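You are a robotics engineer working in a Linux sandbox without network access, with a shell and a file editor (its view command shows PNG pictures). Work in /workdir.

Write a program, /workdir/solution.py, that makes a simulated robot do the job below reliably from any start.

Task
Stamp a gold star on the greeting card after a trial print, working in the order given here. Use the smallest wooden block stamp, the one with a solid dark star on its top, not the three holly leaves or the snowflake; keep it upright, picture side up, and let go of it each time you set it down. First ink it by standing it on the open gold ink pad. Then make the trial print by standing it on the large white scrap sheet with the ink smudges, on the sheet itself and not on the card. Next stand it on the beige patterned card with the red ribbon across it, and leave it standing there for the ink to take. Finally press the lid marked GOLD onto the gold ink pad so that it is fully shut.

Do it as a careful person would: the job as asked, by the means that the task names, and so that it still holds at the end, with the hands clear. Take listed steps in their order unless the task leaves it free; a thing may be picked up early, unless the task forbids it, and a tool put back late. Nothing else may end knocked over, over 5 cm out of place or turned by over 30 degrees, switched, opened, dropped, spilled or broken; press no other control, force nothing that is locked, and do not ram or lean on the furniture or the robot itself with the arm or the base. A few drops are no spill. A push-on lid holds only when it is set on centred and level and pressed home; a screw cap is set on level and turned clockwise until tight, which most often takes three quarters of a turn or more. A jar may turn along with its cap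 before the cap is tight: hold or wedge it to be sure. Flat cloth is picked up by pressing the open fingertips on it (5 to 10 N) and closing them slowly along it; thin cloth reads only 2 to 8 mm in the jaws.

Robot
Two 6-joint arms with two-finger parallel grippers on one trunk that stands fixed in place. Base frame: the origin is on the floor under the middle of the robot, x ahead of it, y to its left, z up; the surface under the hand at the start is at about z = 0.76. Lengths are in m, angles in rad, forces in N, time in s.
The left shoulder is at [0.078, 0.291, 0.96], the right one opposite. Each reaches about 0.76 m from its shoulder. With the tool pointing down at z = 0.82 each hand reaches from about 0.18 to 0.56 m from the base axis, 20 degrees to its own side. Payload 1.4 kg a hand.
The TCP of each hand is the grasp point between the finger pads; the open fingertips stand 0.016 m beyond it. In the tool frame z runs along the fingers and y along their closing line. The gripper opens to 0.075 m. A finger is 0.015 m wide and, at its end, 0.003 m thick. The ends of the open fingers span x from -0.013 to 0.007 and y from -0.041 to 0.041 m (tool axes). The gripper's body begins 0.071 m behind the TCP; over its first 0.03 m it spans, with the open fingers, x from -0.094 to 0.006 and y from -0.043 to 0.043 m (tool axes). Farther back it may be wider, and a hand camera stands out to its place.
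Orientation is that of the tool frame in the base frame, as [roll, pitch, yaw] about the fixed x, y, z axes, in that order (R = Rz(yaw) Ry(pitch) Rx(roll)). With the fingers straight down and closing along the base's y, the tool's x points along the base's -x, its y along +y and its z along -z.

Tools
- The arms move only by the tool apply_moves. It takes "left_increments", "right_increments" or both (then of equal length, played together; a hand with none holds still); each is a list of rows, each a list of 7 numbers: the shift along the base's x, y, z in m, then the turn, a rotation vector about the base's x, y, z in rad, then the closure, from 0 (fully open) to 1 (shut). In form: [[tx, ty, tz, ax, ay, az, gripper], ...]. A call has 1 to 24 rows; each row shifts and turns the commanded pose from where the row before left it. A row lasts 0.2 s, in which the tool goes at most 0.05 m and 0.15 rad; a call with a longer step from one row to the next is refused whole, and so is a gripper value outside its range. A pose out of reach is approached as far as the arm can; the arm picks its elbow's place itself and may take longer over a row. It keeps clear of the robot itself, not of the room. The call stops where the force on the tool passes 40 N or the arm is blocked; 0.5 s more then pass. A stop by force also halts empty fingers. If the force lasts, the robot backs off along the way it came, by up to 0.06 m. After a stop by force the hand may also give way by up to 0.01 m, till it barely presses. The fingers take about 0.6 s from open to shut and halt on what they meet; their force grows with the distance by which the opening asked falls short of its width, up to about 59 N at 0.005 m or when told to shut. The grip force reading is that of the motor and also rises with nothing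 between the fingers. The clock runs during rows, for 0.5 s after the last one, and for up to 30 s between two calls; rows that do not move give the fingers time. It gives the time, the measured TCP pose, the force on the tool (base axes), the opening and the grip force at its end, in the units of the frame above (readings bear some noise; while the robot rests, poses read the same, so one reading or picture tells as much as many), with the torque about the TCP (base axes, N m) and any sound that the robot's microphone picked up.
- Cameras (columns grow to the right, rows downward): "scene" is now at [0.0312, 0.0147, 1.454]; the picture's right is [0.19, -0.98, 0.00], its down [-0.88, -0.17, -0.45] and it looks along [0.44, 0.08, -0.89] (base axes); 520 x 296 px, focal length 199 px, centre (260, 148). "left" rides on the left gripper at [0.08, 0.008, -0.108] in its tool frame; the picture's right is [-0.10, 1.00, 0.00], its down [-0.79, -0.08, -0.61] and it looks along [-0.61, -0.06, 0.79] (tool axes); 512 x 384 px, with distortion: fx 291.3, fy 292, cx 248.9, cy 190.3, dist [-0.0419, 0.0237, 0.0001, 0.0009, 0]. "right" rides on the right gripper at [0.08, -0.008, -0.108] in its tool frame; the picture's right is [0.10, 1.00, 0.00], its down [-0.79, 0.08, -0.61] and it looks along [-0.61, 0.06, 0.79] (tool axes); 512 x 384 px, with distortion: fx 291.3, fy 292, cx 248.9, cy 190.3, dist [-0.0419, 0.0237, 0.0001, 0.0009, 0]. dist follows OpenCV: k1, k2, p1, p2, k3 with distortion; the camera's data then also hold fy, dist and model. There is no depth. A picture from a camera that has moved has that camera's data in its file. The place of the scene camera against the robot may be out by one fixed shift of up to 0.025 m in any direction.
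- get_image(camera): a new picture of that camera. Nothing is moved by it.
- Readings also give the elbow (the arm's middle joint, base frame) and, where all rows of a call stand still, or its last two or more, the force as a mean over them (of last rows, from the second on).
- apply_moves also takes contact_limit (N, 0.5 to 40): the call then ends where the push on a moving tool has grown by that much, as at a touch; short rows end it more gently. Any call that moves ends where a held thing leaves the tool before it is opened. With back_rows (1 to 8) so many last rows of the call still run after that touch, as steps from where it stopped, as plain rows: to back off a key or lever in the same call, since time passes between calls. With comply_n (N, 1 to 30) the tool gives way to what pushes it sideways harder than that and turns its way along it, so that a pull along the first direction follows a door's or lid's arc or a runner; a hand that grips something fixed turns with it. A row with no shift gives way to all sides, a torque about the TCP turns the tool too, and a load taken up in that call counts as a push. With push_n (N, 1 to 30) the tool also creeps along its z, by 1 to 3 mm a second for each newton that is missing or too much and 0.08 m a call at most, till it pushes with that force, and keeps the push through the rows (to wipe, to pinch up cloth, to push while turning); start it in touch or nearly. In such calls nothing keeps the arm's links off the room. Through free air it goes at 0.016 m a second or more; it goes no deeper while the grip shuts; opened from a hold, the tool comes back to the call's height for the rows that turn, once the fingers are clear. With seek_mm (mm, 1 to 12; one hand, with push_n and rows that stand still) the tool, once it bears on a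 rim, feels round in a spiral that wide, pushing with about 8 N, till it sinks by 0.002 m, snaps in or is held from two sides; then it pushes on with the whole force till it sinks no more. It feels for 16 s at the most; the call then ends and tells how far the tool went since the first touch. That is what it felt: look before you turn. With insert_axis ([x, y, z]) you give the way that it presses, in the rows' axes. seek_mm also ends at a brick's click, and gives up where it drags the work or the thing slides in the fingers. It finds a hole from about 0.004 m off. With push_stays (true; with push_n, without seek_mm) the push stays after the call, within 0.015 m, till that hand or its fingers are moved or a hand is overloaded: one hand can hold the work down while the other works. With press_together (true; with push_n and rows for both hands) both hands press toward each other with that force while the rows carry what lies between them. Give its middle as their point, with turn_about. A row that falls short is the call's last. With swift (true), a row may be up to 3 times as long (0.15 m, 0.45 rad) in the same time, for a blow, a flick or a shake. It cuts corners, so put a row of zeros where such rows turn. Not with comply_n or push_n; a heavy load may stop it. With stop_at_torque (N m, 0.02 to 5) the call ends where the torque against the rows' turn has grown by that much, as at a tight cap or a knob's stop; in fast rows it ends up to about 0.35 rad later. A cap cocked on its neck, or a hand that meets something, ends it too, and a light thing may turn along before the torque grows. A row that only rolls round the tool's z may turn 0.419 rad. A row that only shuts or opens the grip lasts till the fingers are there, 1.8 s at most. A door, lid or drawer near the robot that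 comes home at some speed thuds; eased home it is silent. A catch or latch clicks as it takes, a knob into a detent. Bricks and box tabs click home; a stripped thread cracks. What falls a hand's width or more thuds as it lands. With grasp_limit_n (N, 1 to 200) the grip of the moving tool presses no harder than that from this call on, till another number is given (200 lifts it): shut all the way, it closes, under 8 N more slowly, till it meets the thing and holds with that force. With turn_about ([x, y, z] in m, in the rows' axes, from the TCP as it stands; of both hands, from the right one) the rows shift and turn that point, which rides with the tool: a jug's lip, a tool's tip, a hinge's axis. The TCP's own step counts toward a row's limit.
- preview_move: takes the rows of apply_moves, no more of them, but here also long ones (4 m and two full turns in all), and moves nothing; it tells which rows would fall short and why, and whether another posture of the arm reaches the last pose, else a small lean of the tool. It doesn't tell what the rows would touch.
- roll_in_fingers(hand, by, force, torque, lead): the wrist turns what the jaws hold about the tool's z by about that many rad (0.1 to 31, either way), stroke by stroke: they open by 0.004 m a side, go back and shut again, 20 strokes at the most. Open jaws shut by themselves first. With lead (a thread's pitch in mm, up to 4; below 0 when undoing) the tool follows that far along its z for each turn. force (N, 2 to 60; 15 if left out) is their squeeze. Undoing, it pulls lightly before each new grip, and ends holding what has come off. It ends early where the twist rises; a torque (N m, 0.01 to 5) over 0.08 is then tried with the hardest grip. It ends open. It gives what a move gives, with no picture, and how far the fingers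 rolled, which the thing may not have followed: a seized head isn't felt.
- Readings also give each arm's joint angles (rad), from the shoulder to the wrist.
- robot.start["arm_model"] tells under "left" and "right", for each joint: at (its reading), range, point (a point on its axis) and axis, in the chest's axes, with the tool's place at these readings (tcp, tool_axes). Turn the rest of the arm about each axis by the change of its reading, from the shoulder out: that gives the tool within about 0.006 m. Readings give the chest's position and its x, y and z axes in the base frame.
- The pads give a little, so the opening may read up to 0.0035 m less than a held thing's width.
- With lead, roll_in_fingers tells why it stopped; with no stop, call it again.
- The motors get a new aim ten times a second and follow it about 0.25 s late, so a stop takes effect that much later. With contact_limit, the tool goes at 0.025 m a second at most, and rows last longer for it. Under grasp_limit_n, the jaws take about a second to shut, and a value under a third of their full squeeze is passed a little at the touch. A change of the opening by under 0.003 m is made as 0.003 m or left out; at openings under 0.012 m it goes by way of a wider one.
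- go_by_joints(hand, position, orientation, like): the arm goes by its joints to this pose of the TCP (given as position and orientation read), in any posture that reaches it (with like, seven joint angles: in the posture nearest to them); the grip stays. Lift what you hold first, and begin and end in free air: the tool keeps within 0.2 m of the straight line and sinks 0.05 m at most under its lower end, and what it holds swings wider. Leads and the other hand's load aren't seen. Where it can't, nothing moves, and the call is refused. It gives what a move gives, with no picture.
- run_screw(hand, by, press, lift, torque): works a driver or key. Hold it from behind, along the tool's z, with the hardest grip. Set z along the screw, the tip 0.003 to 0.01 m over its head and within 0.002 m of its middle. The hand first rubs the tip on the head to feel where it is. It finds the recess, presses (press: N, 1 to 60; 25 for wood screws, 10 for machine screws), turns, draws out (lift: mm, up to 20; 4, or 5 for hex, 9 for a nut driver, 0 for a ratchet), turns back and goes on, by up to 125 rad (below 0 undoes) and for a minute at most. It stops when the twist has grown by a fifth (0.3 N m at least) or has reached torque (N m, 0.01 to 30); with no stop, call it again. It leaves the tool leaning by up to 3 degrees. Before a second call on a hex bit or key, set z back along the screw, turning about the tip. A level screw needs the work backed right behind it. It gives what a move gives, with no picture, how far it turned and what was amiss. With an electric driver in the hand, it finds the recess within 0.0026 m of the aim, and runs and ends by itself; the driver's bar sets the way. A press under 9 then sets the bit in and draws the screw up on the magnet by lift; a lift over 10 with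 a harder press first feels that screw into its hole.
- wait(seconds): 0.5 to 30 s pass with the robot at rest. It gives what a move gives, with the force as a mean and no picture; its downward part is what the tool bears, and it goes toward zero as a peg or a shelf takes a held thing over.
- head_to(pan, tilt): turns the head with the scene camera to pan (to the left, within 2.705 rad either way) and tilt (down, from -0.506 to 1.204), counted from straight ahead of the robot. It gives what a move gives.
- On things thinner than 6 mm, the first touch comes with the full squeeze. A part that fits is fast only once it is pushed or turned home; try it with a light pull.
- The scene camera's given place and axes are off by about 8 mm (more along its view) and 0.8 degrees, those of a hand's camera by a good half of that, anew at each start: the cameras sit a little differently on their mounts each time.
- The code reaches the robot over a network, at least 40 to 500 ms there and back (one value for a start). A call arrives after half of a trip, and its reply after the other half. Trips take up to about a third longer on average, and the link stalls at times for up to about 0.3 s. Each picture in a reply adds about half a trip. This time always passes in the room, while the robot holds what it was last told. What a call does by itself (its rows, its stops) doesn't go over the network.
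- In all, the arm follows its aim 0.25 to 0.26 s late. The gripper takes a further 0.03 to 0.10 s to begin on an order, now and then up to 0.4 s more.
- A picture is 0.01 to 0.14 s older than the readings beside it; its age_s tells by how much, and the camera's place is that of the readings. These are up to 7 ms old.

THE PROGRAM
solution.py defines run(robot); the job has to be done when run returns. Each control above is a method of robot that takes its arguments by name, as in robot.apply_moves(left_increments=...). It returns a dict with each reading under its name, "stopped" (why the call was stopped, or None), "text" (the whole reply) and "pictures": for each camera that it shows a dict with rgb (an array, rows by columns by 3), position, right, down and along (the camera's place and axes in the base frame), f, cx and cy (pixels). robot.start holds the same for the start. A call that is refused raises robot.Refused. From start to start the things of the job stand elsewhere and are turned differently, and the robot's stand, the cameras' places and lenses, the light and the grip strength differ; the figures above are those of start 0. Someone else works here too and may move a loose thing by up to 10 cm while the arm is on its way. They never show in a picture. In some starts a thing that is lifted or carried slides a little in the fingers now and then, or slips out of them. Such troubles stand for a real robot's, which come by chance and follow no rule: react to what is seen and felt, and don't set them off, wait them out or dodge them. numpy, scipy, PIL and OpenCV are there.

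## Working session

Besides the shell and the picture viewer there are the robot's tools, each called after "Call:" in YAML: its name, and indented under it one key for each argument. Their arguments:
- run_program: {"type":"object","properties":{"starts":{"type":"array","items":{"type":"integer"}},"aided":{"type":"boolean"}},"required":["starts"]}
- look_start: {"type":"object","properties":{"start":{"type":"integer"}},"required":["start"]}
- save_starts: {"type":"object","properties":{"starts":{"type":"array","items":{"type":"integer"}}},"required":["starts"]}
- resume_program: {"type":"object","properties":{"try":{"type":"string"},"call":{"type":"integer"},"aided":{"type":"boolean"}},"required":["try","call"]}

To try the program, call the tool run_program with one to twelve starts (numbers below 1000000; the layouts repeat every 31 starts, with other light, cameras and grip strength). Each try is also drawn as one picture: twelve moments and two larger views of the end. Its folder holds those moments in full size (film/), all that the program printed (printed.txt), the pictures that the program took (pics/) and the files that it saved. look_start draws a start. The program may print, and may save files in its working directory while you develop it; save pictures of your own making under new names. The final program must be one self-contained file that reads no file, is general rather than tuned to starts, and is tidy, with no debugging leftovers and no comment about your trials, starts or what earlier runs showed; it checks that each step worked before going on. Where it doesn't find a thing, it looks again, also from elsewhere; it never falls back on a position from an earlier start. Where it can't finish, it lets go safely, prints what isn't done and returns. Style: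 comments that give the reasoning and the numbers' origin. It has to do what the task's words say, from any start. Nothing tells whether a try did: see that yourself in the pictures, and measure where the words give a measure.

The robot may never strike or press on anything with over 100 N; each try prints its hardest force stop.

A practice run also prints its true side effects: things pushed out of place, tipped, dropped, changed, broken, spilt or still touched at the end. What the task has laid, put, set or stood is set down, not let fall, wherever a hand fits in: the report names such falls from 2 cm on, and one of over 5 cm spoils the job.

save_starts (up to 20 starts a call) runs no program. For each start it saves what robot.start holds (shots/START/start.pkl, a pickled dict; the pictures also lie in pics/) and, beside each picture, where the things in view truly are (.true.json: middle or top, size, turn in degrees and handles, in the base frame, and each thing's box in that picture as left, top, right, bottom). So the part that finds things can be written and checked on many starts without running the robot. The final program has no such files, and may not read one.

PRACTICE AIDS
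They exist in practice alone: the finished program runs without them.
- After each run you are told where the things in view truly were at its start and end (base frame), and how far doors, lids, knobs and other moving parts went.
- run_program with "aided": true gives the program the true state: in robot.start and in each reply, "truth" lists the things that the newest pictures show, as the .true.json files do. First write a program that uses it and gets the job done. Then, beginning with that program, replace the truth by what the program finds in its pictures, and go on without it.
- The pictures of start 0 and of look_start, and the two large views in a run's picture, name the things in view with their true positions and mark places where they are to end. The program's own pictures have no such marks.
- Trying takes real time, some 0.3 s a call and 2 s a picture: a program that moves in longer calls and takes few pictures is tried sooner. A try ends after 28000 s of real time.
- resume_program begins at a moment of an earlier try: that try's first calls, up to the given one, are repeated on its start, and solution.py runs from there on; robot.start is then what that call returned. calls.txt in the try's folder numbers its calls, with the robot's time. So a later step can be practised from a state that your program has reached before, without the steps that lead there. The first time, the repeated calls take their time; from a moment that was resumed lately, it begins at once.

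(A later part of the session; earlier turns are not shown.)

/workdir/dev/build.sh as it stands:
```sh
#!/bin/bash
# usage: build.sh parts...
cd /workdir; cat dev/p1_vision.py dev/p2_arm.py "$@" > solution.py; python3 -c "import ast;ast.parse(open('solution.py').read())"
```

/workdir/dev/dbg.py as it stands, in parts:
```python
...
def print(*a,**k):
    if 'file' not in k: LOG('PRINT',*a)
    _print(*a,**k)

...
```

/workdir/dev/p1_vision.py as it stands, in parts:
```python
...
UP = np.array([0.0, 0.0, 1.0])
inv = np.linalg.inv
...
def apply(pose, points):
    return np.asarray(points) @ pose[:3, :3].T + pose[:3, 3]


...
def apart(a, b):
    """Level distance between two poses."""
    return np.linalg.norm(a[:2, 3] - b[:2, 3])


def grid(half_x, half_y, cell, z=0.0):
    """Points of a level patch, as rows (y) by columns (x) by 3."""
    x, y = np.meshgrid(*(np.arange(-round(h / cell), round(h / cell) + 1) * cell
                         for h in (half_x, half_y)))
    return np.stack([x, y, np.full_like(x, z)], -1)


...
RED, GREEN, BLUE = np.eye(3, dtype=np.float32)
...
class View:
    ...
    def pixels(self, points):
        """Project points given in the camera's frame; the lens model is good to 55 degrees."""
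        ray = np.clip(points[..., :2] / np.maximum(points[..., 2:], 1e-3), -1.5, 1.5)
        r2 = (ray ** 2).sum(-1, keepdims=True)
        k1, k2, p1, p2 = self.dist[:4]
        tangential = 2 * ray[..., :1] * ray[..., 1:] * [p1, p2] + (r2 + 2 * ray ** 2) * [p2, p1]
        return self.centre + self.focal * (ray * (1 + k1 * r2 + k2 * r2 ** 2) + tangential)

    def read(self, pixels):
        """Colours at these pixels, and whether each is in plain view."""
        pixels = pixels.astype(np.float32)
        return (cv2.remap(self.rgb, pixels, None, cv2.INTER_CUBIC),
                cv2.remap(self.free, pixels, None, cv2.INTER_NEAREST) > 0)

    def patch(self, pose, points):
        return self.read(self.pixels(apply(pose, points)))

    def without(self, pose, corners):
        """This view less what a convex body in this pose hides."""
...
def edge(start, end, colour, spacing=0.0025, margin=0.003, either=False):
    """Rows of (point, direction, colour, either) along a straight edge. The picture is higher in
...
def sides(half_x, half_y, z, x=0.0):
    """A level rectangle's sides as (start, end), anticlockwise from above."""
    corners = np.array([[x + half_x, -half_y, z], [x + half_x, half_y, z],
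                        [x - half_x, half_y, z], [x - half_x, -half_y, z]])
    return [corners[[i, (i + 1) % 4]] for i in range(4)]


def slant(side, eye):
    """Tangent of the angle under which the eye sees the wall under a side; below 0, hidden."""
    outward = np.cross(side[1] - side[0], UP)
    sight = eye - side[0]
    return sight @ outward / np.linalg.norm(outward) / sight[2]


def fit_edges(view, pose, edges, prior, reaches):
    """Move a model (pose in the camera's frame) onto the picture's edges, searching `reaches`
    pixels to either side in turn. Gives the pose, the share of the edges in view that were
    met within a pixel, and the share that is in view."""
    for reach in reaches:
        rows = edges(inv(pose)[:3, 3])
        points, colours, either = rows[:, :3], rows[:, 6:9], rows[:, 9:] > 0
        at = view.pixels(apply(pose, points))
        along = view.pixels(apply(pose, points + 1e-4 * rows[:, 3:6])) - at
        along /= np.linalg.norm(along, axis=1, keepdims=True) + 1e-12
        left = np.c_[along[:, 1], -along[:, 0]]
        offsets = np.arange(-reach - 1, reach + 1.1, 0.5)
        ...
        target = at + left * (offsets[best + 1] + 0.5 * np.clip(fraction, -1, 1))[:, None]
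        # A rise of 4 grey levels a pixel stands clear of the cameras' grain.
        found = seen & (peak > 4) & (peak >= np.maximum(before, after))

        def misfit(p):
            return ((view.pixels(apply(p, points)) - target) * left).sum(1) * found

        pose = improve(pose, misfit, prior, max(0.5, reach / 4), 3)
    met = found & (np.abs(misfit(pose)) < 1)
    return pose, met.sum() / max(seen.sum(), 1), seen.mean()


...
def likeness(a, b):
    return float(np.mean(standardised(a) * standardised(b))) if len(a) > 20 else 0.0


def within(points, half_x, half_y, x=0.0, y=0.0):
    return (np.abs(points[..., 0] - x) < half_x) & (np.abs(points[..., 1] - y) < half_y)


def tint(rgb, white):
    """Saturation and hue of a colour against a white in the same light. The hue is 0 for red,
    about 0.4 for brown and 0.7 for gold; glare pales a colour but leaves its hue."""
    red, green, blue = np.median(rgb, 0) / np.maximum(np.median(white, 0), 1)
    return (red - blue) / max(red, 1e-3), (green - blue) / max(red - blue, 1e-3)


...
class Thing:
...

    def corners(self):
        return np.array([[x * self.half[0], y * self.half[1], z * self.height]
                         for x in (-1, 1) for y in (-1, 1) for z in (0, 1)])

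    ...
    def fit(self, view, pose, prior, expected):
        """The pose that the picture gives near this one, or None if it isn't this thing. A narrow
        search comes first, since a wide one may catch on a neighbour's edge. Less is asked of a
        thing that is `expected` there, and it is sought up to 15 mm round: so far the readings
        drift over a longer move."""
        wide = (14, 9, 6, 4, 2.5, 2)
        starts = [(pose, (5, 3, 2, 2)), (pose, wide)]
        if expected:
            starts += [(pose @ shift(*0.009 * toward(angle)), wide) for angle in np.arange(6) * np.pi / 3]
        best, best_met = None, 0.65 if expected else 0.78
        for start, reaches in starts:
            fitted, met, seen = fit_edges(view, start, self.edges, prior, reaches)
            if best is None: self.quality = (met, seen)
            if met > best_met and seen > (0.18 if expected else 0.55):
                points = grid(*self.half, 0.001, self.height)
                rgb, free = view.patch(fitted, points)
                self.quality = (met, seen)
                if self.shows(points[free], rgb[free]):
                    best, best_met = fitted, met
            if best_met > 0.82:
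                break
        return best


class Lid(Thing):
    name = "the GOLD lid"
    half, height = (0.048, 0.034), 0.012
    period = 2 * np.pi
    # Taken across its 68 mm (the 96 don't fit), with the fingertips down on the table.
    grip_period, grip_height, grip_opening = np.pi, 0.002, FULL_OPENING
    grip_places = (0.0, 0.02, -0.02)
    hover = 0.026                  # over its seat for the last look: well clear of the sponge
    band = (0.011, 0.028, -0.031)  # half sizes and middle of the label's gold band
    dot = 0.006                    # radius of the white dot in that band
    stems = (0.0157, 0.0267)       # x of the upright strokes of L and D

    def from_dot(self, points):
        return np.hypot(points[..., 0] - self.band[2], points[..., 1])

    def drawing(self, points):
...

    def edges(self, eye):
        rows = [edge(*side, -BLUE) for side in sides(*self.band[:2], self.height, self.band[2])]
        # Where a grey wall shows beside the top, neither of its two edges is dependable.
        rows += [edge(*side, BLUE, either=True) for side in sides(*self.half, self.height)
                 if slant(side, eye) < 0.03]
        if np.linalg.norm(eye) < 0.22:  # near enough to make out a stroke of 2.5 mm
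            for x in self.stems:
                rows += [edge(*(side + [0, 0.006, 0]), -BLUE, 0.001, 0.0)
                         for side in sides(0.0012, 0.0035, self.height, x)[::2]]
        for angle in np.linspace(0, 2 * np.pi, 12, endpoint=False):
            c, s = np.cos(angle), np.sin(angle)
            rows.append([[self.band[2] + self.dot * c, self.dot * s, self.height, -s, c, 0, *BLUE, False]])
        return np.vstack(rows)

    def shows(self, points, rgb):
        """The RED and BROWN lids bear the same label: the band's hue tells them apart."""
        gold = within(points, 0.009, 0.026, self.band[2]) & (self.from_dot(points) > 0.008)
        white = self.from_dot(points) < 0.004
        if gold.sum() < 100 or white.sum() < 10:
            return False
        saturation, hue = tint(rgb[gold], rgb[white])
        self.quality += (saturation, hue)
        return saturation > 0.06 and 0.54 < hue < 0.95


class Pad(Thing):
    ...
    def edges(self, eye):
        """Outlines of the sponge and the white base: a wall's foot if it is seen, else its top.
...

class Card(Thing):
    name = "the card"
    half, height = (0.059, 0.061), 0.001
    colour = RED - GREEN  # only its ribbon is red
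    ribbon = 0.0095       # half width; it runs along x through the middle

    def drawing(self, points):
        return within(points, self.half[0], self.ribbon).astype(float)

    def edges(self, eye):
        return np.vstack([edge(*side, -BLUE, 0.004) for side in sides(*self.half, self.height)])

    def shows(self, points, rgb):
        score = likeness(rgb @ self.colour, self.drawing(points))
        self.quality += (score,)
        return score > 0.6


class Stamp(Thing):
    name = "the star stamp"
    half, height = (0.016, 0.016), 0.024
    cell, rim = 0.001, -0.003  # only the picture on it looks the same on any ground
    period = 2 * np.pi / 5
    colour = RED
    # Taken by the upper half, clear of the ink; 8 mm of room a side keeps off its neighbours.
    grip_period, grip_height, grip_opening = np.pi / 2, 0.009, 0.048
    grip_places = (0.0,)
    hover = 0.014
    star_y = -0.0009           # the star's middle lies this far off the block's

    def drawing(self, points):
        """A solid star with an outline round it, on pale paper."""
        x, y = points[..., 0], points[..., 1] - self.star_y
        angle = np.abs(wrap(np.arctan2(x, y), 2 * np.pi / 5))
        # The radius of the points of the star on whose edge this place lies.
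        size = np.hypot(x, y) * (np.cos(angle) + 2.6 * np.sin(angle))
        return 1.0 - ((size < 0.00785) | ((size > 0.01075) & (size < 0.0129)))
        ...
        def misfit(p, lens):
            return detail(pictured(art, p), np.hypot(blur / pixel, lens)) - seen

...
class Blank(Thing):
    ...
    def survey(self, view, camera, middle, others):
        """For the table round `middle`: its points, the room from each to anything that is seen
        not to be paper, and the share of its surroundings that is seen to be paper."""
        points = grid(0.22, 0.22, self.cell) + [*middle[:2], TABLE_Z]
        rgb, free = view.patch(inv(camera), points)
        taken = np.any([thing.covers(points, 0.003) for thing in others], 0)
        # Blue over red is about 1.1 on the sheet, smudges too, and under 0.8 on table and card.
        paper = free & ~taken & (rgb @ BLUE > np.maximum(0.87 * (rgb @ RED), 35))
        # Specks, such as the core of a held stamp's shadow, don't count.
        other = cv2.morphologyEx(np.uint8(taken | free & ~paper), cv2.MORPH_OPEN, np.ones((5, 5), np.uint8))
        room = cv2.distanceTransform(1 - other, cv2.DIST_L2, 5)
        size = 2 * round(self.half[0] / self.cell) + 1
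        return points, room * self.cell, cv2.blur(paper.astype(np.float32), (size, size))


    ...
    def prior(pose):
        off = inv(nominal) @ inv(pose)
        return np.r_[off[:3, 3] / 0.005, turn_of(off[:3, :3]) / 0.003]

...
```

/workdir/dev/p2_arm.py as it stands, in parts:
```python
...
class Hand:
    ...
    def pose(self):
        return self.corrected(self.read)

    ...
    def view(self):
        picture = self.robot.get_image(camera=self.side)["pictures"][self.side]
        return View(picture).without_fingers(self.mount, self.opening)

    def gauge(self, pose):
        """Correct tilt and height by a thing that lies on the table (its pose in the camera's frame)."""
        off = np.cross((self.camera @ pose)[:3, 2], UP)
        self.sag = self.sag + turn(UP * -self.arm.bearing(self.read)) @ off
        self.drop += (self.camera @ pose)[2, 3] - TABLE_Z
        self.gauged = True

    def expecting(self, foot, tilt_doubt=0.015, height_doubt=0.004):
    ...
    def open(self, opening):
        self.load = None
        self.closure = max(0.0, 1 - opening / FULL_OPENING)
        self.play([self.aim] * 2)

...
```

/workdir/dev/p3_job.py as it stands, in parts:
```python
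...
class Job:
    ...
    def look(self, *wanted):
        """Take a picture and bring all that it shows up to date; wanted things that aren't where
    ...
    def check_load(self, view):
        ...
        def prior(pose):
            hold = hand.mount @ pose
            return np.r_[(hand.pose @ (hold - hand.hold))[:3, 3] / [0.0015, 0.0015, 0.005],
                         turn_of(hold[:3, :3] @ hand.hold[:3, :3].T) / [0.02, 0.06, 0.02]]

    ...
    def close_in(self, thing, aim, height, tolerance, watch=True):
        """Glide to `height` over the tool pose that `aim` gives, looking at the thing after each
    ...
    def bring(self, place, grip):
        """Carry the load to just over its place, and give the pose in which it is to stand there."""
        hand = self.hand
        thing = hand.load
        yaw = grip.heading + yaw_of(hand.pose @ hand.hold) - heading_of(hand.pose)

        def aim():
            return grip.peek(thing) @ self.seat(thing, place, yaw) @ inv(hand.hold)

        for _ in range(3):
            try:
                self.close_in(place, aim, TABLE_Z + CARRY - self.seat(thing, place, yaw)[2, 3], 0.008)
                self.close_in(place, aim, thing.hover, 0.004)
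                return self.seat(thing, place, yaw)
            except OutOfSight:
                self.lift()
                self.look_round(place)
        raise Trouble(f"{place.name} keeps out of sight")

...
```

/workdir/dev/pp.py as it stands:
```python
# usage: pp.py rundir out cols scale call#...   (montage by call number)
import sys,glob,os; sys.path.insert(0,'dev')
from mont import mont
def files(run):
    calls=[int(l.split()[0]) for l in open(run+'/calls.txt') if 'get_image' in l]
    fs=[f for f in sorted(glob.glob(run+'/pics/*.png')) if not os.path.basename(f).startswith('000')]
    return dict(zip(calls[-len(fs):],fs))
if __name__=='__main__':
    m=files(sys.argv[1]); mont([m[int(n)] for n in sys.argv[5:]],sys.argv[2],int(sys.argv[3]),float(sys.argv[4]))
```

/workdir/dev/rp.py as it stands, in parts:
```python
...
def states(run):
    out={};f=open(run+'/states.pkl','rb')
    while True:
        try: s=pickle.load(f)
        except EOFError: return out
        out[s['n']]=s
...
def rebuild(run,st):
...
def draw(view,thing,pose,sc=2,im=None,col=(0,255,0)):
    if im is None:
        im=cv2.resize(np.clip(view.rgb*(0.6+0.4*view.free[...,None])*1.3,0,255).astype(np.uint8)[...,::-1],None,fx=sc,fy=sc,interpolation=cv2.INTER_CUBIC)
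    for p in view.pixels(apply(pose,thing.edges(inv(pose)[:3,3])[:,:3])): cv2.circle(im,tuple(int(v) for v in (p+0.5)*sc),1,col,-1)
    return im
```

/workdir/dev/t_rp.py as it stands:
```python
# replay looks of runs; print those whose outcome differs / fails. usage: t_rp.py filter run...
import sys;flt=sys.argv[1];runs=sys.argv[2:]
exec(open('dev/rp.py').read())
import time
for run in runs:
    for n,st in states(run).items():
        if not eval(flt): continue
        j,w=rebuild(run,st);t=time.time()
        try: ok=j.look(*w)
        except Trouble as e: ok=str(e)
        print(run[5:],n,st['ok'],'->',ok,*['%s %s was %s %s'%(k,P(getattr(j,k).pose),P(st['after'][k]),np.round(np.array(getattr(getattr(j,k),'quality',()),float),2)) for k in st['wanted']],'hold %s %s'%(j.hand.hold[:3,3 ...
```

```bash
cd /workdir && python3 - <<'E'
s=open('dev/p1_vision.py').read()
a=s.index('        # Blue over red is about 1.1'); b=s.index("        # Specks, such")
s=s[:a]+'''        # Blue over red is 0.9 to 1.25 on the sheet, by the light and the camera, and a third
        # less on the table and the card.
        blueness = (rgb @ BLUE) / (rgb @ RED).clip(1)
        pale = free & ~taken & (rgb @ BLUE > 35) & (blueness < 1.4)
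        white = np.percentile(blueness[pale], 90) if pale.any() else 0.0
        paper = pale & (blueness > 0.82 * white) & (white > 0.88)
'''+s[b:]
s=s.replace('''    met = found & (np.abs(misfit(pose)) < 1)
''','''    met = found & (np.abs(misfit(pose)) < max(1, 0.0006 * view.focal[0] / np.linalg.norm(pose[:3, 3])))
''')
s=s.replace('''    met within a pixel, and the share that is in view."""''','''    met within a pixel or 0.6 mm, and the share that is in view."""''')
s=s.replace('''            if best is None: self.quality = (met, seen)
''','''            met -= 0.04 * max(np.linalg.norm(prior(fitted)) - 1, 0)
            if best is None: self.quality = (met, seen)
''')
s=s.replace("if best_met > 0.82:","if best_met > 0.85:")
s=s.replace('''    hover = 0.026 ''','''    grip_doubt = 0.004             # how far the picture may correct its place in the fingers
    hover = 0.026 ''')
s=s.replace('''    hover = 0.014
''','''    grip_doubt = 0.0003        # in the hand's shadow its distance is too vague to go by
    hover = 0.014
''')
open('dev/p1_vision.py','w').write(s)
s=open('dev/p3_job.py').read()
s=s.replace("/ [0.0015, 0.0015, 0.005],","/ [*[hand.load.grip_doubt] * 2, 0.005],")
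s=s.replace('''                self.close_in(place, aim, thing.hover, 0.004)
''','''                # So low, the stamp's shadow would pass for something lying on the sheet.
                self.close_in(place, aim, thing.hover, 0.004, watch=place is not self.blank)
''')
open('dev/p3_job.py','w').write(s)
E
python3 dev/t_rp.py "st['load']=='lid' and 'pad' in st['wanted'] and apart(st['poses']['pad'],st['read'])<0.03" runs/018_start1 | cut -c1-200;  python3 dev/t_rp.py "'blank' in st['wanted'] and n<80" runs/018_start4 runs/018_start2| cut -c1-200
```

```text
018_start1 184 False -> True pad [497.0 -109.7 0.4 y25.1 t0.4] was [495.8 -98.4 0.1 y24.8 t0.3] [0.84 0.36 0.61 0.65 0.92] hold [ 4.02  0.09 24.35] [0.85 0.85] 1.2s
018_start1 186 False -> True pad [496.7 -108.5 0.8 y25.3 t0.3] was [495.8 -98.4 0.1 y24.8 t0.3] [0.87 0.37 0.6  0.64 0.92] hold [ 4.18  0.03 24.12] [0.85 0.85] 0.6s
018_start1 192 True -> True pad [496.8 -109.8 0.6 y25.2 t0.3] was [496.8 -109.8 0.6 y25.1 t0.4] [0.91 0.34 0.61 0.66 0.95] hold [ 3.94  0.08 24.43] [0.94 0.85] 0.2s
018_start1 194 False -> True pad [496.5 -109.2 1.2 y25.2 t0.5] was [496.8 -109.8 0.6 y25.1 t0.4] [0.74 0.36 0.69 0.65 0.95] hold [ 3.93  0.12 24.49] [0.98 0.85] 0.6s
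018_start1 196 False -> True pad [496.4 -109.4 0.3 y25.1 t0.5] was [496.8 -109.8 0.6 y25.1 t0.4] [0.73 0.37 0.66 0.63 0.96] hold [ 3.91  0.09 24.5 ] [0.96 0.85] 0.8s
018_start1 202 True -> True pad [490.4 -110.0 0.6 y25.4 t0.3] was [495.9 -107.4 0.6 y25.5 t0.4] [0.85 0.36 0.61 0.65 0.86] hold [ 3.96  0.11 24.39] [0.94 0.85] 0.6s
018_start1 204 False -> True pad [497.0 -109.0 1.0 y25.1 t0.3] was [495.9 -107.4 0.6 y25.5 t0.4] [0.68 0.31 0.69 0.65 0.94] hold [ 3.94  0.12 24.46] [0.97 0.85] 0.7s
018_start1 207 False -> True pad [496.5 -108.4 0.9 y25.2 t0.1] was [495.9 -107.4 0.6 y25.5 t0.4] [0.71 0.34 0.67 0.69 0.95] hold [ 3.93  0.11 24.47] [0.95 0.85] 0.7s
018_start1 234 False -> True pad [497.3 -108.8 0.3 y25.0 t0.2] was [496.7 -99.0 2.2 y24.8 t1.1] [0.86 0.39 0.61 0.65 0.95] hold [ 3.07  0.04 18.82] [0.94 0.82] 0.6s
018_start1 236 False -> True pad [497.3 -108.4 0.8 y25.1 t0.0] was [496.7 -99.0 2.2 y24.8 t1.1] [0.82 0.38 0.62 0.64 0.95] hold [ 3.11  0.01 18.77] [0.91 0.81] 0.7s
018_start1 242 True -> True pad [497.0 -108.6 0.6 y25.0 t0.1] was [497.0 -108.6 0.7 y25.0 t0.1] [0.85 0.39 0.63 0.65 0.94] hold [ 3.09  0.04 18.83] [0.93 0.82] 0.7s
018_start1 244 False -> True pad [497.0 -108.3 1.2 y24.9 t0.1] was [497.0 -108.6 0.7 y25.0 t0.1] [0.81 0.31 0.67 0.66 0.92] hold [ 3.09  0.05 18.86] [0.98 0.82] 0.7s
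018_start1 247 False -> True pad [496.5 -107.5 0.9 y25.0 t0.2] was [497.0 -108.6 0.7 y25.0 t0.1] [0.76 0.35 0.67 0.66 0.95] hold [ 3.1   0.07 18.85] [0.98 0.82] 0.6s
018_start1 253 True -> True pad [496.6 -106.7 0.6 y25.0 t0.2] was [496.6 -106.7 0.6 y25.0 t0.2] [0.88 0.4  0.6  0.64 0.95] hold [ 3.09  0.02 18.83] [0.95 0.82] 0.2s
018_start1 255 False -> True pad [497.6 -108.6 1.2 y24.8 t0.0] was [496.6 -106.7 0.6 y25.0 t0.2] [0.72 0.34 0.69 0.66 0.93] hold [ 3.07  0.07 18.86] [0.97 0.82] 0.7s
018_start1 258 False -> True pad [497.0 -107.7 0.6 y24.9 t0.2] was [496.6 -106.7 0.6 y25.0 t0.2] [0.76 0.37 0.66 0.66 0.95] hold [ 3.11  0.08 18.8 ] [0.95 0.82] 0.8sTraceback (most recent call last):
  File "/workdir/dev/t_rp.py", line 9, in <module>
    try: ok=j.look(*w)
            ~~~~~~^^^^
  File "<string>", line 868, in look
  File "<string>", line 905, in sight_blank
TypeError: 'NoneType' object is not subscriptable
```

```bash
cd /workdir && cat > /tmp/t.py <<'E'
exec(open('dev/rp.py').read())
ims=[]
for run,n in (('runs/018_start1',196),('runs/018_start3',142),('runs/018_start4',192)):
    st=states(run)[n]
    j,w=rebuild(run,st);j.look(*w);h=j.hand;v=h.view();v=v.without(inv(h.mount)@h.hold,h.load.corners())
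    p=inv(h.camera)@j.pad.pose
    im=draw(v,j.pad,p,4);ims.append(im[0:500,560:1520])
    # mean profile across each edge, in mm (outward positive)
    eye=inv(p)[:3,3];rows=j.pad.edges(eye)
    keys=sorted(set(map(tuple,np.round(np.c_[rows[:,3:5],rows[:,2],rows[:,6]],4))))
    for k in keys:
        r=rows[np.all(np.abs(np.c_[rows[:,3:5],rows[:,2],rows[:,6]]-k)<1e-3,1)]
        at=v.pixels(apply(p,r[:,:3]));al=v.pixels(apply(p,r[:,:3]+1e-4*r[:,3:6]))-at;al/=np.linalg.norm(al,axis=1,keepdims=True);left=np.c_[al[:,1],-al[:,0]]
        rgb,free=v.read(at[:,None]+np.arange(-5,5.1)[:,None]*left[:,None]);ok=free.all(1)
        if ok.sum()>1: print(n,np.array(k[:2]),'in ' if k[3]>0 else 'out',ok.sum(),np.diff((rgb[ok]@r[0,6:9]).mean(0)).round(0))
cv2.imwrite('/tmp/m1.png',np.vstack(ims))
E
python3 /tmp/t.py
```

```text
196 [-1.  0.] out 7 [ 0.  0.  2.  8. 15. 15.  9.  4. -1. -4.]
196 [-1.  0.] in  6 [6. 3. 2. 5. 8. 8. 6. 3. 1. 0.]
196 [ 0. -1.] out 17 [-3. -5. -3.  3.  6.  6. 10. 14. 14. 12.]
196 [ 0. -1.] in  20 [ 3.  4.  5.  9. 14. 14.  9.  3. -0. -1.]
196 [1. 0.] out 7 [-0.  0.  5. 20. 36. 31. 13. -2. -7. -8.]
196 [1. 0.] in  6 [ 5.  4.  4.  9. 15. 18. 12.  7.  4.  3.]
142 [-1.  0.] out 7 [-1. -0.  0.  5. 18. 21. 13.  7.  3. -5.]
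142 [-1.  0.] in  7 [-1.  2.  4. 11. 19. 14.  5.  2. -0.  1.]
142 [ 0. -1.] in  18 [-2. -6. -7. -1.  4.  4.  1.  1.  1.  1.]
142 [1. 0.] out 6 [-1. -1.  0. 10. 27. 30. 12.  2. -1. -3.]
142 [1. 0.] in  7 [ 1.  0.  2. 11. 23. 21.  9.  3.  1. -0.]
192 [-1.  0.] out 6 [-1. -1.  2. 13. 29. 28. 13.  2. -5. -7.]
192 [-1.  0.] in  6 [ 2.  1.  2.  6. 14. 14.  7.  4.  4.  3.]
192 [0. 1.] in  20 [ 1.  1.  2.  5.  8.  8.  6.  2. -0. -2.]
192 [1. 0.] out 7 [-1. -1.  0.  3. 11. 12.  7.  4.  1. -2.]
192 [1. 0.] in  6 [-0.  0.  2.  6.  9.  7.  4.  1.  1.  0.]
```

View /tmp/m1.png

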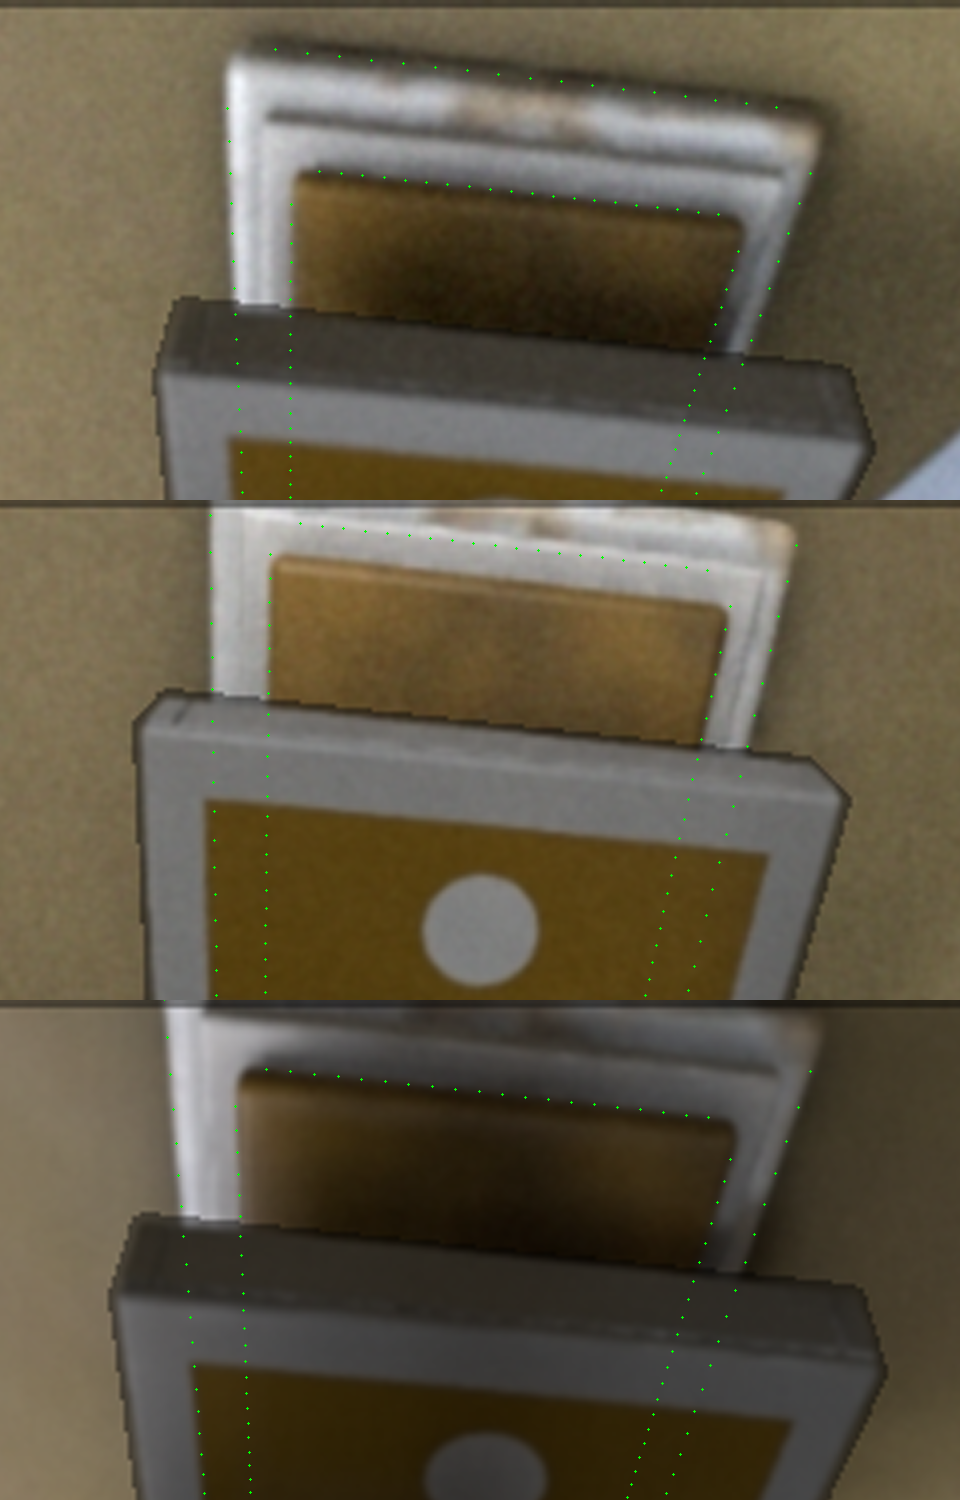

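```bash
cd /workdir && python3 - <<'E'
s=open('dev/p1_vision.py').read()
s=s.replace('''            if met > best_met and seen > (0.18 if expected else 0.55):
                points = grid(*self.half, 0.001, self.height)
                rgb, free = view.patch(fitted, points)
                self.quality = (met, seen)
                if self.shows(points[free], rgb[free]):
                    best, best_met = fitted, met
''','''            if met > best_met and seen > (0.18 if expected else 0.55):
                self.quality = (met, seen)
                if self.shows(view, fitted):
                    best, best_met = fitted, met
''')
s=s.replace('''    def corners(self):
''','''    def top(self, view, pose):
        """The points of its top that are in view, and their colours."""
        points = grid(*self.half, 0.001, self.height)
        rgb, free = view.patch(pose, points)
        return points[free], rgb[free]

    def corners(self):
''')
s=s.replace('''    def shows(self, points, rgb):
        """The RED and BROWN lids bear the same label: the band's hue tells them apart."""
''','''    def shows(self, view, pose):
        """The RED and BROWN lids bear the same label: the band's hue tells them apart."""
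        points, rgb = self.top(view, pose)
''')
s=s.replace('''    def shows(self, points, rgb):
        score = likeness''','''    def shows(self, view, pose):
        points, rgb = self.top(view, pose)
        score = likeness''')
a=s.index('''    def edges(self, eye):
        """Outlines of the sponge''');b=s.index('class Card(')
s=s[:a]+'''    def outline(self, eye):
        """The sponge's outline: a wall's foot if it is seen, else its top. All corners are
        rounded by about a millimetre, which moves the outlines in."""
        return [side * [1, 1, 0] + (self.lip + 0.0003) * UP if slant(side, eye) > 0 else side
                for side in sides(*self.sponge, self.height - 0.001)]

    def edges(self, eye):
        rows = []
        for inner, outer in zip(self.outline(eye), sides(*self.half, self.ledge - 0.001)):
            rows.append(edge(*inner, self.colour))
            if slant(outer, eye) > 0:
                outer[:, 2] = 0.0017
            # Seen very flat, the sponge hides the white base behind it; from close by, the foot
            # of the base's wall fades into its shadow.
            if slant(inner, eye) > -0.65 and (slant(outer, eye) < 0.1 or np.linalg.norm(eye) > 0.2):
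                rows.append(edge(*outer, 1.2 * BLUE - 0.4 * RED, 0.004, 0.005))
        return np.vstack(rows)

    def shows(self, view, pose):
        """An even gold sponge, unlike the blue and green pads, inside a paler rim. The colour has
        to change right at the outline, else the fit has caught on the shadow of the lip."""
        def redness(rgb):
            return np.log((rgb @ RED + 5).clip(1) / (rgb @ BLUE + 5).clip(1))

        points, rgb = self.top(view, pose)
        ink, rim = within(points, 0.037, 0.023), ~within(points, 0.042, 0.028)
        if ink.sum() < 60 or rim.sum() < 100:
            return False
        saturation, hue = tint(rgb[ink], rgb[rim][redness(rgb[rim]) <= np.median(redness(rgb[rim]))])
        score = likeness(redness(rgb[ink | rim]), ink[ink | rim].astype(float))
        rows = np.vstack([edge(*side, RED) for side in self.outline(inv(pose)[:3, 3])])
        inward = np.cross(UP, rows[:, None, 3:6]) * [[-0.002], [0.003]]
        across, free = view.patch(pose, rows[:, None, :3] + inward)
        sharp = np.sum(free.all(1) & (np.diff(redness(across))[:, 0] > 0.15)) / max(free.all(1).sum(), 1)
        self.quality += (saturation, hue, score, sharp)
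        return saturation > 0.2 and 0.4 < hue < 0.95 and score > 0.7 and sharp > 0.7


'''+s[b:]
open('dev/p1_vision.py','w').write(s)
E
python3 dev/t_rp.py "st['load']=='lid' and 'pad' in st['wanted'] and apart(st['poses']['pad'],st['read'])<0.03" runs/018_start1 runs/018_start3 runs/018_start4 | cut -c1-150;  python3 dev/t_rp.py "'blank' in st['wanted'] and n<80 and st['poses']['card'] is not None" runs/018_start4 runs/018_start2| cut -c1-200; cat dev/t_things.py | head -50
```

```text
018_start1 184 False -> True pad [497.0 -109.7 0.5 y25.1 t0.4] was [495.8 -98.4 0.1 y24.8 t0.3] [0.91 0.35 0.61 0.65 0.92 1.  ] hold [ 4.02  0.09 24.3
018_start1 186 False -> True pad [496.7 -108.5 0.8 y25.4 t0.4] was [495.8 -98.4 0.1 y24.8 t0.3] [0.94 0.34 0.6  0.63 0.92 1.  ] hold [ 4.18  0.03 24.1
018_start1 192 True -> True pad [496.8 -109.8 0.6 y25.1 t0.3] was [496.8 -109.8 0.6 y25.1 t0.4] [0.96 0.37 0.61 0.65 0.95 1.  ] hold [ 3.94  0.08 24.4
018_start1 194 False -> True pad [496.5 -109.2 1.2 y25.3 t0.5] was [496.8 -109.8 0.6 y25.1 t0.4] [0.98 0.29 0.69 0.65 0.95 1.  ] hold [ 3.93  0.12 24.
018_start1 196 False -> True pad [496.4 -109.4 0.3 y25.1 t0.5] was [496.8 -109.8 0.6 y25.1 t0.4] [1.   0.3  0.66 0.64 0.96 1.  ] hold [ 3.91  0.09 24.
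018_start1 202 True -> True pad [495.9 -107.4 0.6 y25.4 t0.4] was [495.9 -107.4 0.6 y25.5 t0.4] [0.95 0.36 0.65 0.65 0.95 1.  ] hold [ 3.96  0.11 24.3
018_start1 204 False -> True pad [497.0 -109.0 1.0 y25.1 t0.3] was [495.9 -107.4 0.6 y25.5 t0.4] [0.97 0.24 0.69 0.65 0.94 1.  ] hold [ 3.94  0.12 24.
018_start1 207 False -> True pad [496.5 -108.4 0.9 y25.2 t0.1] was [495.9 -107.4 0.6 y25.5 t0.4] [0.95 0.27 0.67 0.69 0.95 1.  ] hold [ 3.93  0.11 24.
018_start1 234 False -> True pad [497.2 -108.8 0.2 y25.1 t0.1] was [496.7 -99.0 2.2 y24.8 t1.1] [0.96 0.36 0.61 0.66 0.95 1.  ] hold [ 3.07  0.04 18.8
018_start1 236 False -> True pad [497.3 -108.4 0.8 y25.1 t0.0] was [496.7 -99.0 2.2 y24.8 t1.1] [0.95 0.37 0.62 0.64 0.95 1.  ] hold [ 3.11  0.01 18.7
018_start1 242 True -> True pad [497.0 -108.6 0.6 y25.0 t0.1] was [497.0 -108.6 0.7 y25.0 t0.1] [0.96 0.37 0.63 0.64 0.95 1.  ] hold [ 3.09  0.04 18.8
018_start1 244 False -> True pad [497.1 -108.3 1.2 y24.8 t0.0] was [497.0 -108.6 0.7 y25.0 t0.1] [1.   0.24 0.67 0.67 0.92 1.  ] hold [ 3.09  0.05 18.
018_start1 247 False -> True pad [496.6 -107.5 0.9 y25.0 t0.2] was [497.0 -108.6 0.7 y25.0 t0.1] [1.   0.28 0.67 0.66 0.95 1.  ] hold [ 3.1   0.07 18.
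018_start1 253 True -> True pad [496.5 -106.7 0.6 y25.1 t0.2] was [496.6 -106.7 0.6 y25.0 t0.2] [1.   0.37 0.6  0.64 0.95 1.  ] hold [ 3.09  0.02 18.8
018_start1 255 False -> True pad [497.6 -108.5 1.2 y24.8 t0.0] was [496.6 -106.7 0.6 y25.0 t0.2] [0.95 0.26 0.69 0.66 0.93 1.  ] hold [ 3.07  0.07 18.
018_start1 258 False -> True pad [497.0 -107.6 0.6 y24.9 t0.2] was [496.6 -106.7 0.6 y25.0 t0.2] [1.   0.3  0.66 0.66 0.95 1.  ] hold [ 3.11  0.08 18.
018_start3 140 True -> True pad [425.3 -75.2 -0.2 y86.7 t0.3] was [425.3 -75.2 -0.2 y86.7 t0.3] [0.96 0.25 0.55 0.62 0.94 0.77] hold [ 1.73  0.11 18.9
018_start3 142 True -> True pad [425.2 -74.9 -0.7 y86.8 t0.1] was [425.2 -74.9 -0.6 y86.8 t0.1] [0.89 0.24 0.55 0.63 0.94 0.77] hold [ 1.73  0.12 18.9
018_start4 190 True -> True pad [497.2 -69.1 1.6 y168.7 t0.4] was [497.2 -69.1 1.6 y168.7 t0.3] [1.   0.27 0.71 0.64 0.96 1.  ] hold [ 2.99 -0.   18.9
018_start4 192 True -> True pad [497.2 -69.1 1.4 y168.6 t0.4] was [497.2 -69.1 1.4 y168.7 t0.4] [1.   0.28 0.71 0.65 0.96 1.  ] hold [ 2.99 -0.   18.9
018_start4 48 True -> True blank [439.1 79.0 0.0 y0.0 t0.0] was [437.1 79.0 0.0 y0.0 t0.0] []  0.2s
018_start4 71 True -> True blank [437.1 79.0 0.0 y0.0 t0.0] was [437.1 79.0 0.0 y0.0 t0.0] [] hold [ 4.76 -0.04 27.22] [0.88 0.5 ] 0.4s
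018_start4 73 True -> True blank [437.1 79.0 0.0 y0.0 t0.0] was [360.2 84.0 0.0 y0.0 t0.0] [] hold [ 0.88  0.28 32.37] [0.89 0.61] 0.4s
018_start4 76 True -> True blank [360.2 84.0 0.0 y0.0 t0.0] was [360.2 84.0 0.0 y0.0 t0.0] [] hold [-0.4   0.44 34.16] [0.9  0.53] 0.4s
018_start4 78 True -> True blank [360.2 84.0 0.0 y0.0 t0.0] was [360.2 84.0 0.0 y0.0 t0.0] [] hold [ 4.46 -0.01 27.6 ] [0.87 0.62] 0.3s
018_start2 48 True -> True blank [383.4 97.0 0.0 y0.0 t0.0] was [377.4 101.0 0.0 y0.0 t0.0] []  0.1s
018_start2 71 True -> True blank [377.4 101.0 0.0 y0.0 t0.0] was [377.4 101.0 0.0 y0.0 t0.0] [] hold [ 3.04 -0.   25.14] [0.91 0.58] 0.3s
018_start2 73 True -> True blank [377.4 101.0 0.0 y0.0 t0.0] was [385.4 93.0 0.0 y0.0 t0.0] [] hold [ 5.35 -0.05 22.47] [0.91 0.52] 0.3s
018_start2 75 True -> True blank [385.4 93.0 0.0 y0.0 t0.0] was [391.4 87.0 0.0 y0.0 t0.0] [] hold [ 5.6  -0.05 22.17] [0.9  0.52] 0.3s
018_start2 77 True -> True blank [391.4 87.0 0.0 y0.0 t0.0] was [399.4 79.0 0.0 y0.0 t0.0] [] hold [ 8.59 -0.03 18.94] [0.87 0.48] 0.3s
018_start2 79 True -> True blank [399.4 75.0 0.0 y0.0 t0.0] was [405.4 73.0 0.0 y0.0 t0.0] [] hold [ 8.61 -0.02 18.99] [0.87 0.46] 0.3s
import sys,pickle,time; sys.path.insert(0,'dev')
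from p1_vision import *
from t_mount import nominal
cv2.setNumThreads(1)
np.set_printoptions(precision=1,suppress=True,linewidth=170)
O=pickle.load(open('dev/set1.pkl','rb'))
def tpose(t): return upright([*t['centre'][:2],0.76],np.radians(t['yaw']))
def mkprior(camera,foot,st,sz):
    def prior(p):
        return np.r_[(p[:3,2]-camera[2,:3])/st,(inv(p)[2,3]-(camera[2,3]-foot))/sz]
    return prior
K={'lid':(Lid,'gold ink pad lid'),'pad':(Pad,'gold ink pad'),'card':(Card,'acetate card front'),'stamp':(Stamp,'star stamp')}
for key in sys.argv[1].split(','):
  cls,name=K[key];E=[];W=[];t0=time.time();n=0
  for s,L in [(s,O[s]) for s in map(int,sys.argv[2].split(','))]:
    mounts={}
    for h in['right','left']:
        os_=[o for o in L if o['h']==h];N=nominal(dict(os_[0]['r'],pictures={h:os_[0]['pic']}),h)
        mounts[h]=find_mount([View(os_[0]['pic'])],N)
    for k,o in enumerate(L):
        p=o['pic'];v=View(p).without_fingers(mounts[o['h']],0.075)
        cam=frame(Rotation.from_matrix(np.c_[p['right'],p['down'],p['along']]).as_matrix(),p['position'])
        if k in (0,12) or k>12 and key!='card': continue
        th=cls();good=o['sc']>180 and o['sc']>0.7*o['n']
        Tt=(o['Tc'] if good else inv(cam))@tpose(o['T'][name])
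        vis=v.patch(Tt,grid(*th.half,0.002,th.height))[1].mean();dist=np.linalg.norm(Tt[:3,3])
        res=None;Q=[];n+=1
        for g in th.guesses(v,cam,0.76):
            th.quality=()
            res=th.fit(v,inv(cam)@g,mkprior(cam,0.76,0.07,0.015),0.55);Q.append(np.round(th.quality,2).tolist())
            if res is not None: break
        if res is None:
            if vis>0.8 and dist<0.4: print(key,s,k,'MISS vis %.2f d %.2f'%(vis,dist),Q)
            continue
        D=inv(Tt)@res;w=np.degrees(turn_of(D[:3,:3]@turn(UP*-round(yaw_of(D)/(np.pi/2 if key=='stamp' else np.pi))*(np.pi/2 if key=='stamp' else np.pi))))
        e=np.r_[D[:3,3]*1000,w]
        if np.abs(e[:3]).max()>(5 if dist<0.25 else 12) or np.abs(w).max()>(4 if dist<0.25 else 6): 
            if good or np.abs(e[:3]).max()>30: print(key,s,k,'ERR vis %.2f d %.2f'%(vis,dist),e,Q[-1],np.round(getattr(th,'ways',[]),2).tolist(),np.round(getattr(th,'ways2',[]),2).tolist())
        if key=='stamp': W.append([dist]+[(lambda w:w[-1]-w[-2])(sorted(w)) for w in(th.ways,th.ways2)]+[np.argmax(th.ways)==np.argmax(th.ways2)])
        if good: E.append(np.r_[dist,vis,e,th.quality])
  E=np.array(E);np.set_printoptions(precision=2)
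  for nm,m in[('near',E[:,0]<0.25),('far',E[:,0]>=0.25)]:
    if m.any(): print(key,nm,m.sum(),'median',np.median(E[m,2:8],0),'mad',1.48*np.median(np.abs(E[m,2:8]-np.median(E[m,2:8],0)),0),'q',np.percentile(E[m,8:],[0,10,100],axis=0).T.tolist().__repr__()[:0],np.percentile(E[m,8:],[0,10,100],axis=0).T.round(2).tolist())
  print('s/pic',(time.time()-t0)/n)
  if W: print('margins',np.percentile(np.array(W,float),[0,5,20,50],axis=0))
```

```bash
cd /workdir && python3 - <<'E'
s=open('dev/p1_vision.py').read()
s=s.replace('''        inward = np.cross(UP, rows[:, None, 3:6]) * [[-0.002], [0.003]]
''','''        inward = np.cross(UP, rows[:, None, 3:6]) * [[-0.012], [0.012]] * np.linalg.norm(pose[:3, 3])  # 3.5 px
''')
open('dev/p1_vision.py','w').write(s)
t=open('dev/t_things.py').read()
t=t.replace("0.015),0.55)","0.015),False)").replace("        if key=='stamp': W.append","        if 0: W.append")
open('dev/t_things.py','w').write(t)
E
python3 dev/t_rp.py "st['load']=='lid' and 'pad' in st['wanted'] and apart(st['poses']['pad'],st['read'])<0.03 and n<200" runs/018_start1 runs/018_start3 runs/018_start4 | cut -c1-150; python3 dev/t_things.py pad,stamp 0,1,2,4,5,8,15,19 | cut -c1-250
```

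```text
018_start1 184 False -> True pad [497.0 -109.7 0.5 y25.1 t0.4] was [495.8 -98.4 0.1 y24.8 t0.3] [0.91 0.35 0.61 0.65 0.92 1.  ] hold [ 4.02  0.09 24.3
018_start1 186 False -> True pad [496.7 -108.5 0.8 y25.4 t0.4] was [495.8 -98.4 0.1 y24.8 t0.3] [0.94 0.34 0.6  0.63 0.92 1.  ] hold [ 4.18  0.03 24.1
018_start1 192 True -> True pad [496.8 -109.8 0.6 y25.1 t0.3] was [496.8 -109.8 0.6 y25.1 t0.4] [0.96 0.37 0.61 0.65 0.95 1.  ] hold [ 3.94  0.08 24.4
018_start1 194 False -> True pad [496.5 -109.2 1.2 y25.3 t0.5] was [496.8 -109.8 0.6 y25.1 t0.4] [0.98 0.29 0.69 0.65 0.95 1.  ] hold [ 3.93  0.12 24.
018_start1 196 False -> True pad [496.4 -109.4 0.3 y25.1 t0.5] was [496.8 -109.8 0.6 y25.1 t0.4] [1.   0.3  0.66 0.64 0.96 1.  ] hold [ 3.91  0.09 24.
018_start3 140 True -> True pad [425.5 -72.1 -0.1 y86.6 t0.2] was [425.3 -75.2 -0.2 y86.7 t0.3] [1.   0.23 0.55 0.64 0.96 1.  ] hold [ 1.73  0.11 18.9
018_start3 142 True -> True pad [425.5 -71.8 -0.6 y86.6 t0.1] was [425.2 -74.9 -0.6 y86.8 t0.1] [1.   0.24 0.55 0.63 0.95 1.  ] hold [ 1.73  0.12 18.9
018_start4 190 True -> True pad [497.2 -69.1 1.6 y168.7 t0.4] was [497.2 -69.1 1.6 y168.7 t0.3] [1.   0.27 0.71 0.64 0.96 1.  ] hold [ 2.99 -0.   18.9
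018_start4 192 True -> True pad [497.2 -69.1 1.4 y168.6 t0.4] was [497.2 -69.1 1.4 y168.7 t0.4] [1.   0.28 0.71 0.65 0.96 1.  ] hold [ 2.99 -0.   18.9
pad 0 1 ERR vis 0.63 d 0.41 [  0.6  -8.4 -12.8   0.1   1.8  -0. ] [0.89, 0.6, 0.57, 0.65, 0.95, 1.0] [] []
pad 0 10 ERR vis 0.79 d 0.21 [ 0.9 -4.4 -6.2 -2.9  1.6 -0.6] [0.88, 0.8, 0.59, 0.66, 0.94, 0.99] [] []
pad 0 11 ERR vis 0.68 d 0.26 [ -3.9 -20.4 -21.   -8.7  -2.3   2. ] [0.86, 0.69, 0.48, 0.61, 0.9, 1.0] [] []
pad 1 3 ERR vis 1.00 d 0.39 [  7.9  -7.6 -12.4  -1.5  -1.    0.3] [0.87, 1.0, 0.47, 0.6, 0.88, 1.0] [] []
pad 2 5 ERR vis 0.75 d 0.28 [  7.2 -13.8 -16.   -5.9   5.4  -2.5] [0.82, 0.83, 0.62, 0.65, 0.89, 0.9] [] []
pad 5 10 ERR vis 0.74 d 0.22 [-1.1  3.  -1.9  4.4  0.2  0. ] [0.84, 0.56, 0.6, 0.63, 0.95, 1.0] [] []
pad 15 4 MISS vis 0.90 d 0.25 [[0.62, 0.96], [0.45, 0.88], [0.42, 1.0], [0.2, 1.0]]
pad 15 6 MISS vis 0.80 d 0.23 [[0.47, 0.69], [0.68, 1.0], [0.28, 0.56], [0.24, 0.72]]
pad near 29 median [ 0.19 -0.13 -0.49 -0.52 -0.04  0.04] mad [0.34 0.16 0.59 0.67 0.51 0.33] q  [[0.84, 0.85, 1.0], [0.56, 0.73, 1.0], [0.49, 0.56, 0.66], [0.61, 0.63, 0.66], [0.83, 0.91, 0.95], [0.99, 1.0, 1.0]]
pad far 34 median [ 0.93 -0.83 -2.5  -0.44  0.01 -0.14] mad [1.71 2.07 2.13 1.36 1.08 0.38] q  [[0.82, 0.82, 0.99], [0.59, 0.64, 1.0], [0.36, 0.47, 0.63], [0.56, 0.61, 0.71], [0.82, 0.9, 0.96], [0.9, 1.0, 1.0]]
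s/pic 1.649481082504446
stamp 4 7 ERR vis 1.00 d 0.23 [ 3.16  1.08  5.48  1.43 -2.23 -0.47] [0.9900000095367432, 0.6299999952316284] [] []
stamp 15 4 ERR vis 1.00 d 0.21 [-4.8  -0.66 -5.7  -4.26 -0.58  1.06] [0.9599999785423279, 0.5299999713897705] [] []
stamp near 12 median [ 0.46 -0.39 -0.   -0.98 -0.93 -0.2 ] mad [1.3  1.19 2.56 2.63 1.25 0.67] q  [[0.94, 0.96, 0.99], [0.53, 0.53, 0.64]]
stamp far 15 median [ 0.84 -0.99  1.26 -1.77 -1.47 -0.56] mad [1.21 1.29 2.74 1.95 0.61 0.56] q  [[0.98, 0.98, 0.99], [0.51, 0.62, 0.68]]
s/pic 1.4220964041623203
```

```bash
cd /workdir && python3 - <<'E'
s=open('dev/p1_vision.py').read()
s=s.replace('''            met -= 0.04 * max(np.linalg.norm(prior(fitted)) - 1, 0)
''','')
s=s.replace("None, 0.65 if expected else 0.78","None, 0.7 if expected else 0.78")
open('dev/p1_vision.py','w').write(s)
s=open('dev/p2_arm.py').read()
s=s.replace("        self.gauged = True\n","        self.gauged |= np.linalg.norm(pose[:3, 3]) < 0.27  # from farther off it may be degrees out\n")
open('dev/p2_arm.py','w').write(s)
E
dev/build.sh dev/p3_job.py dev/dbg.py
```

```text
(no output)
```

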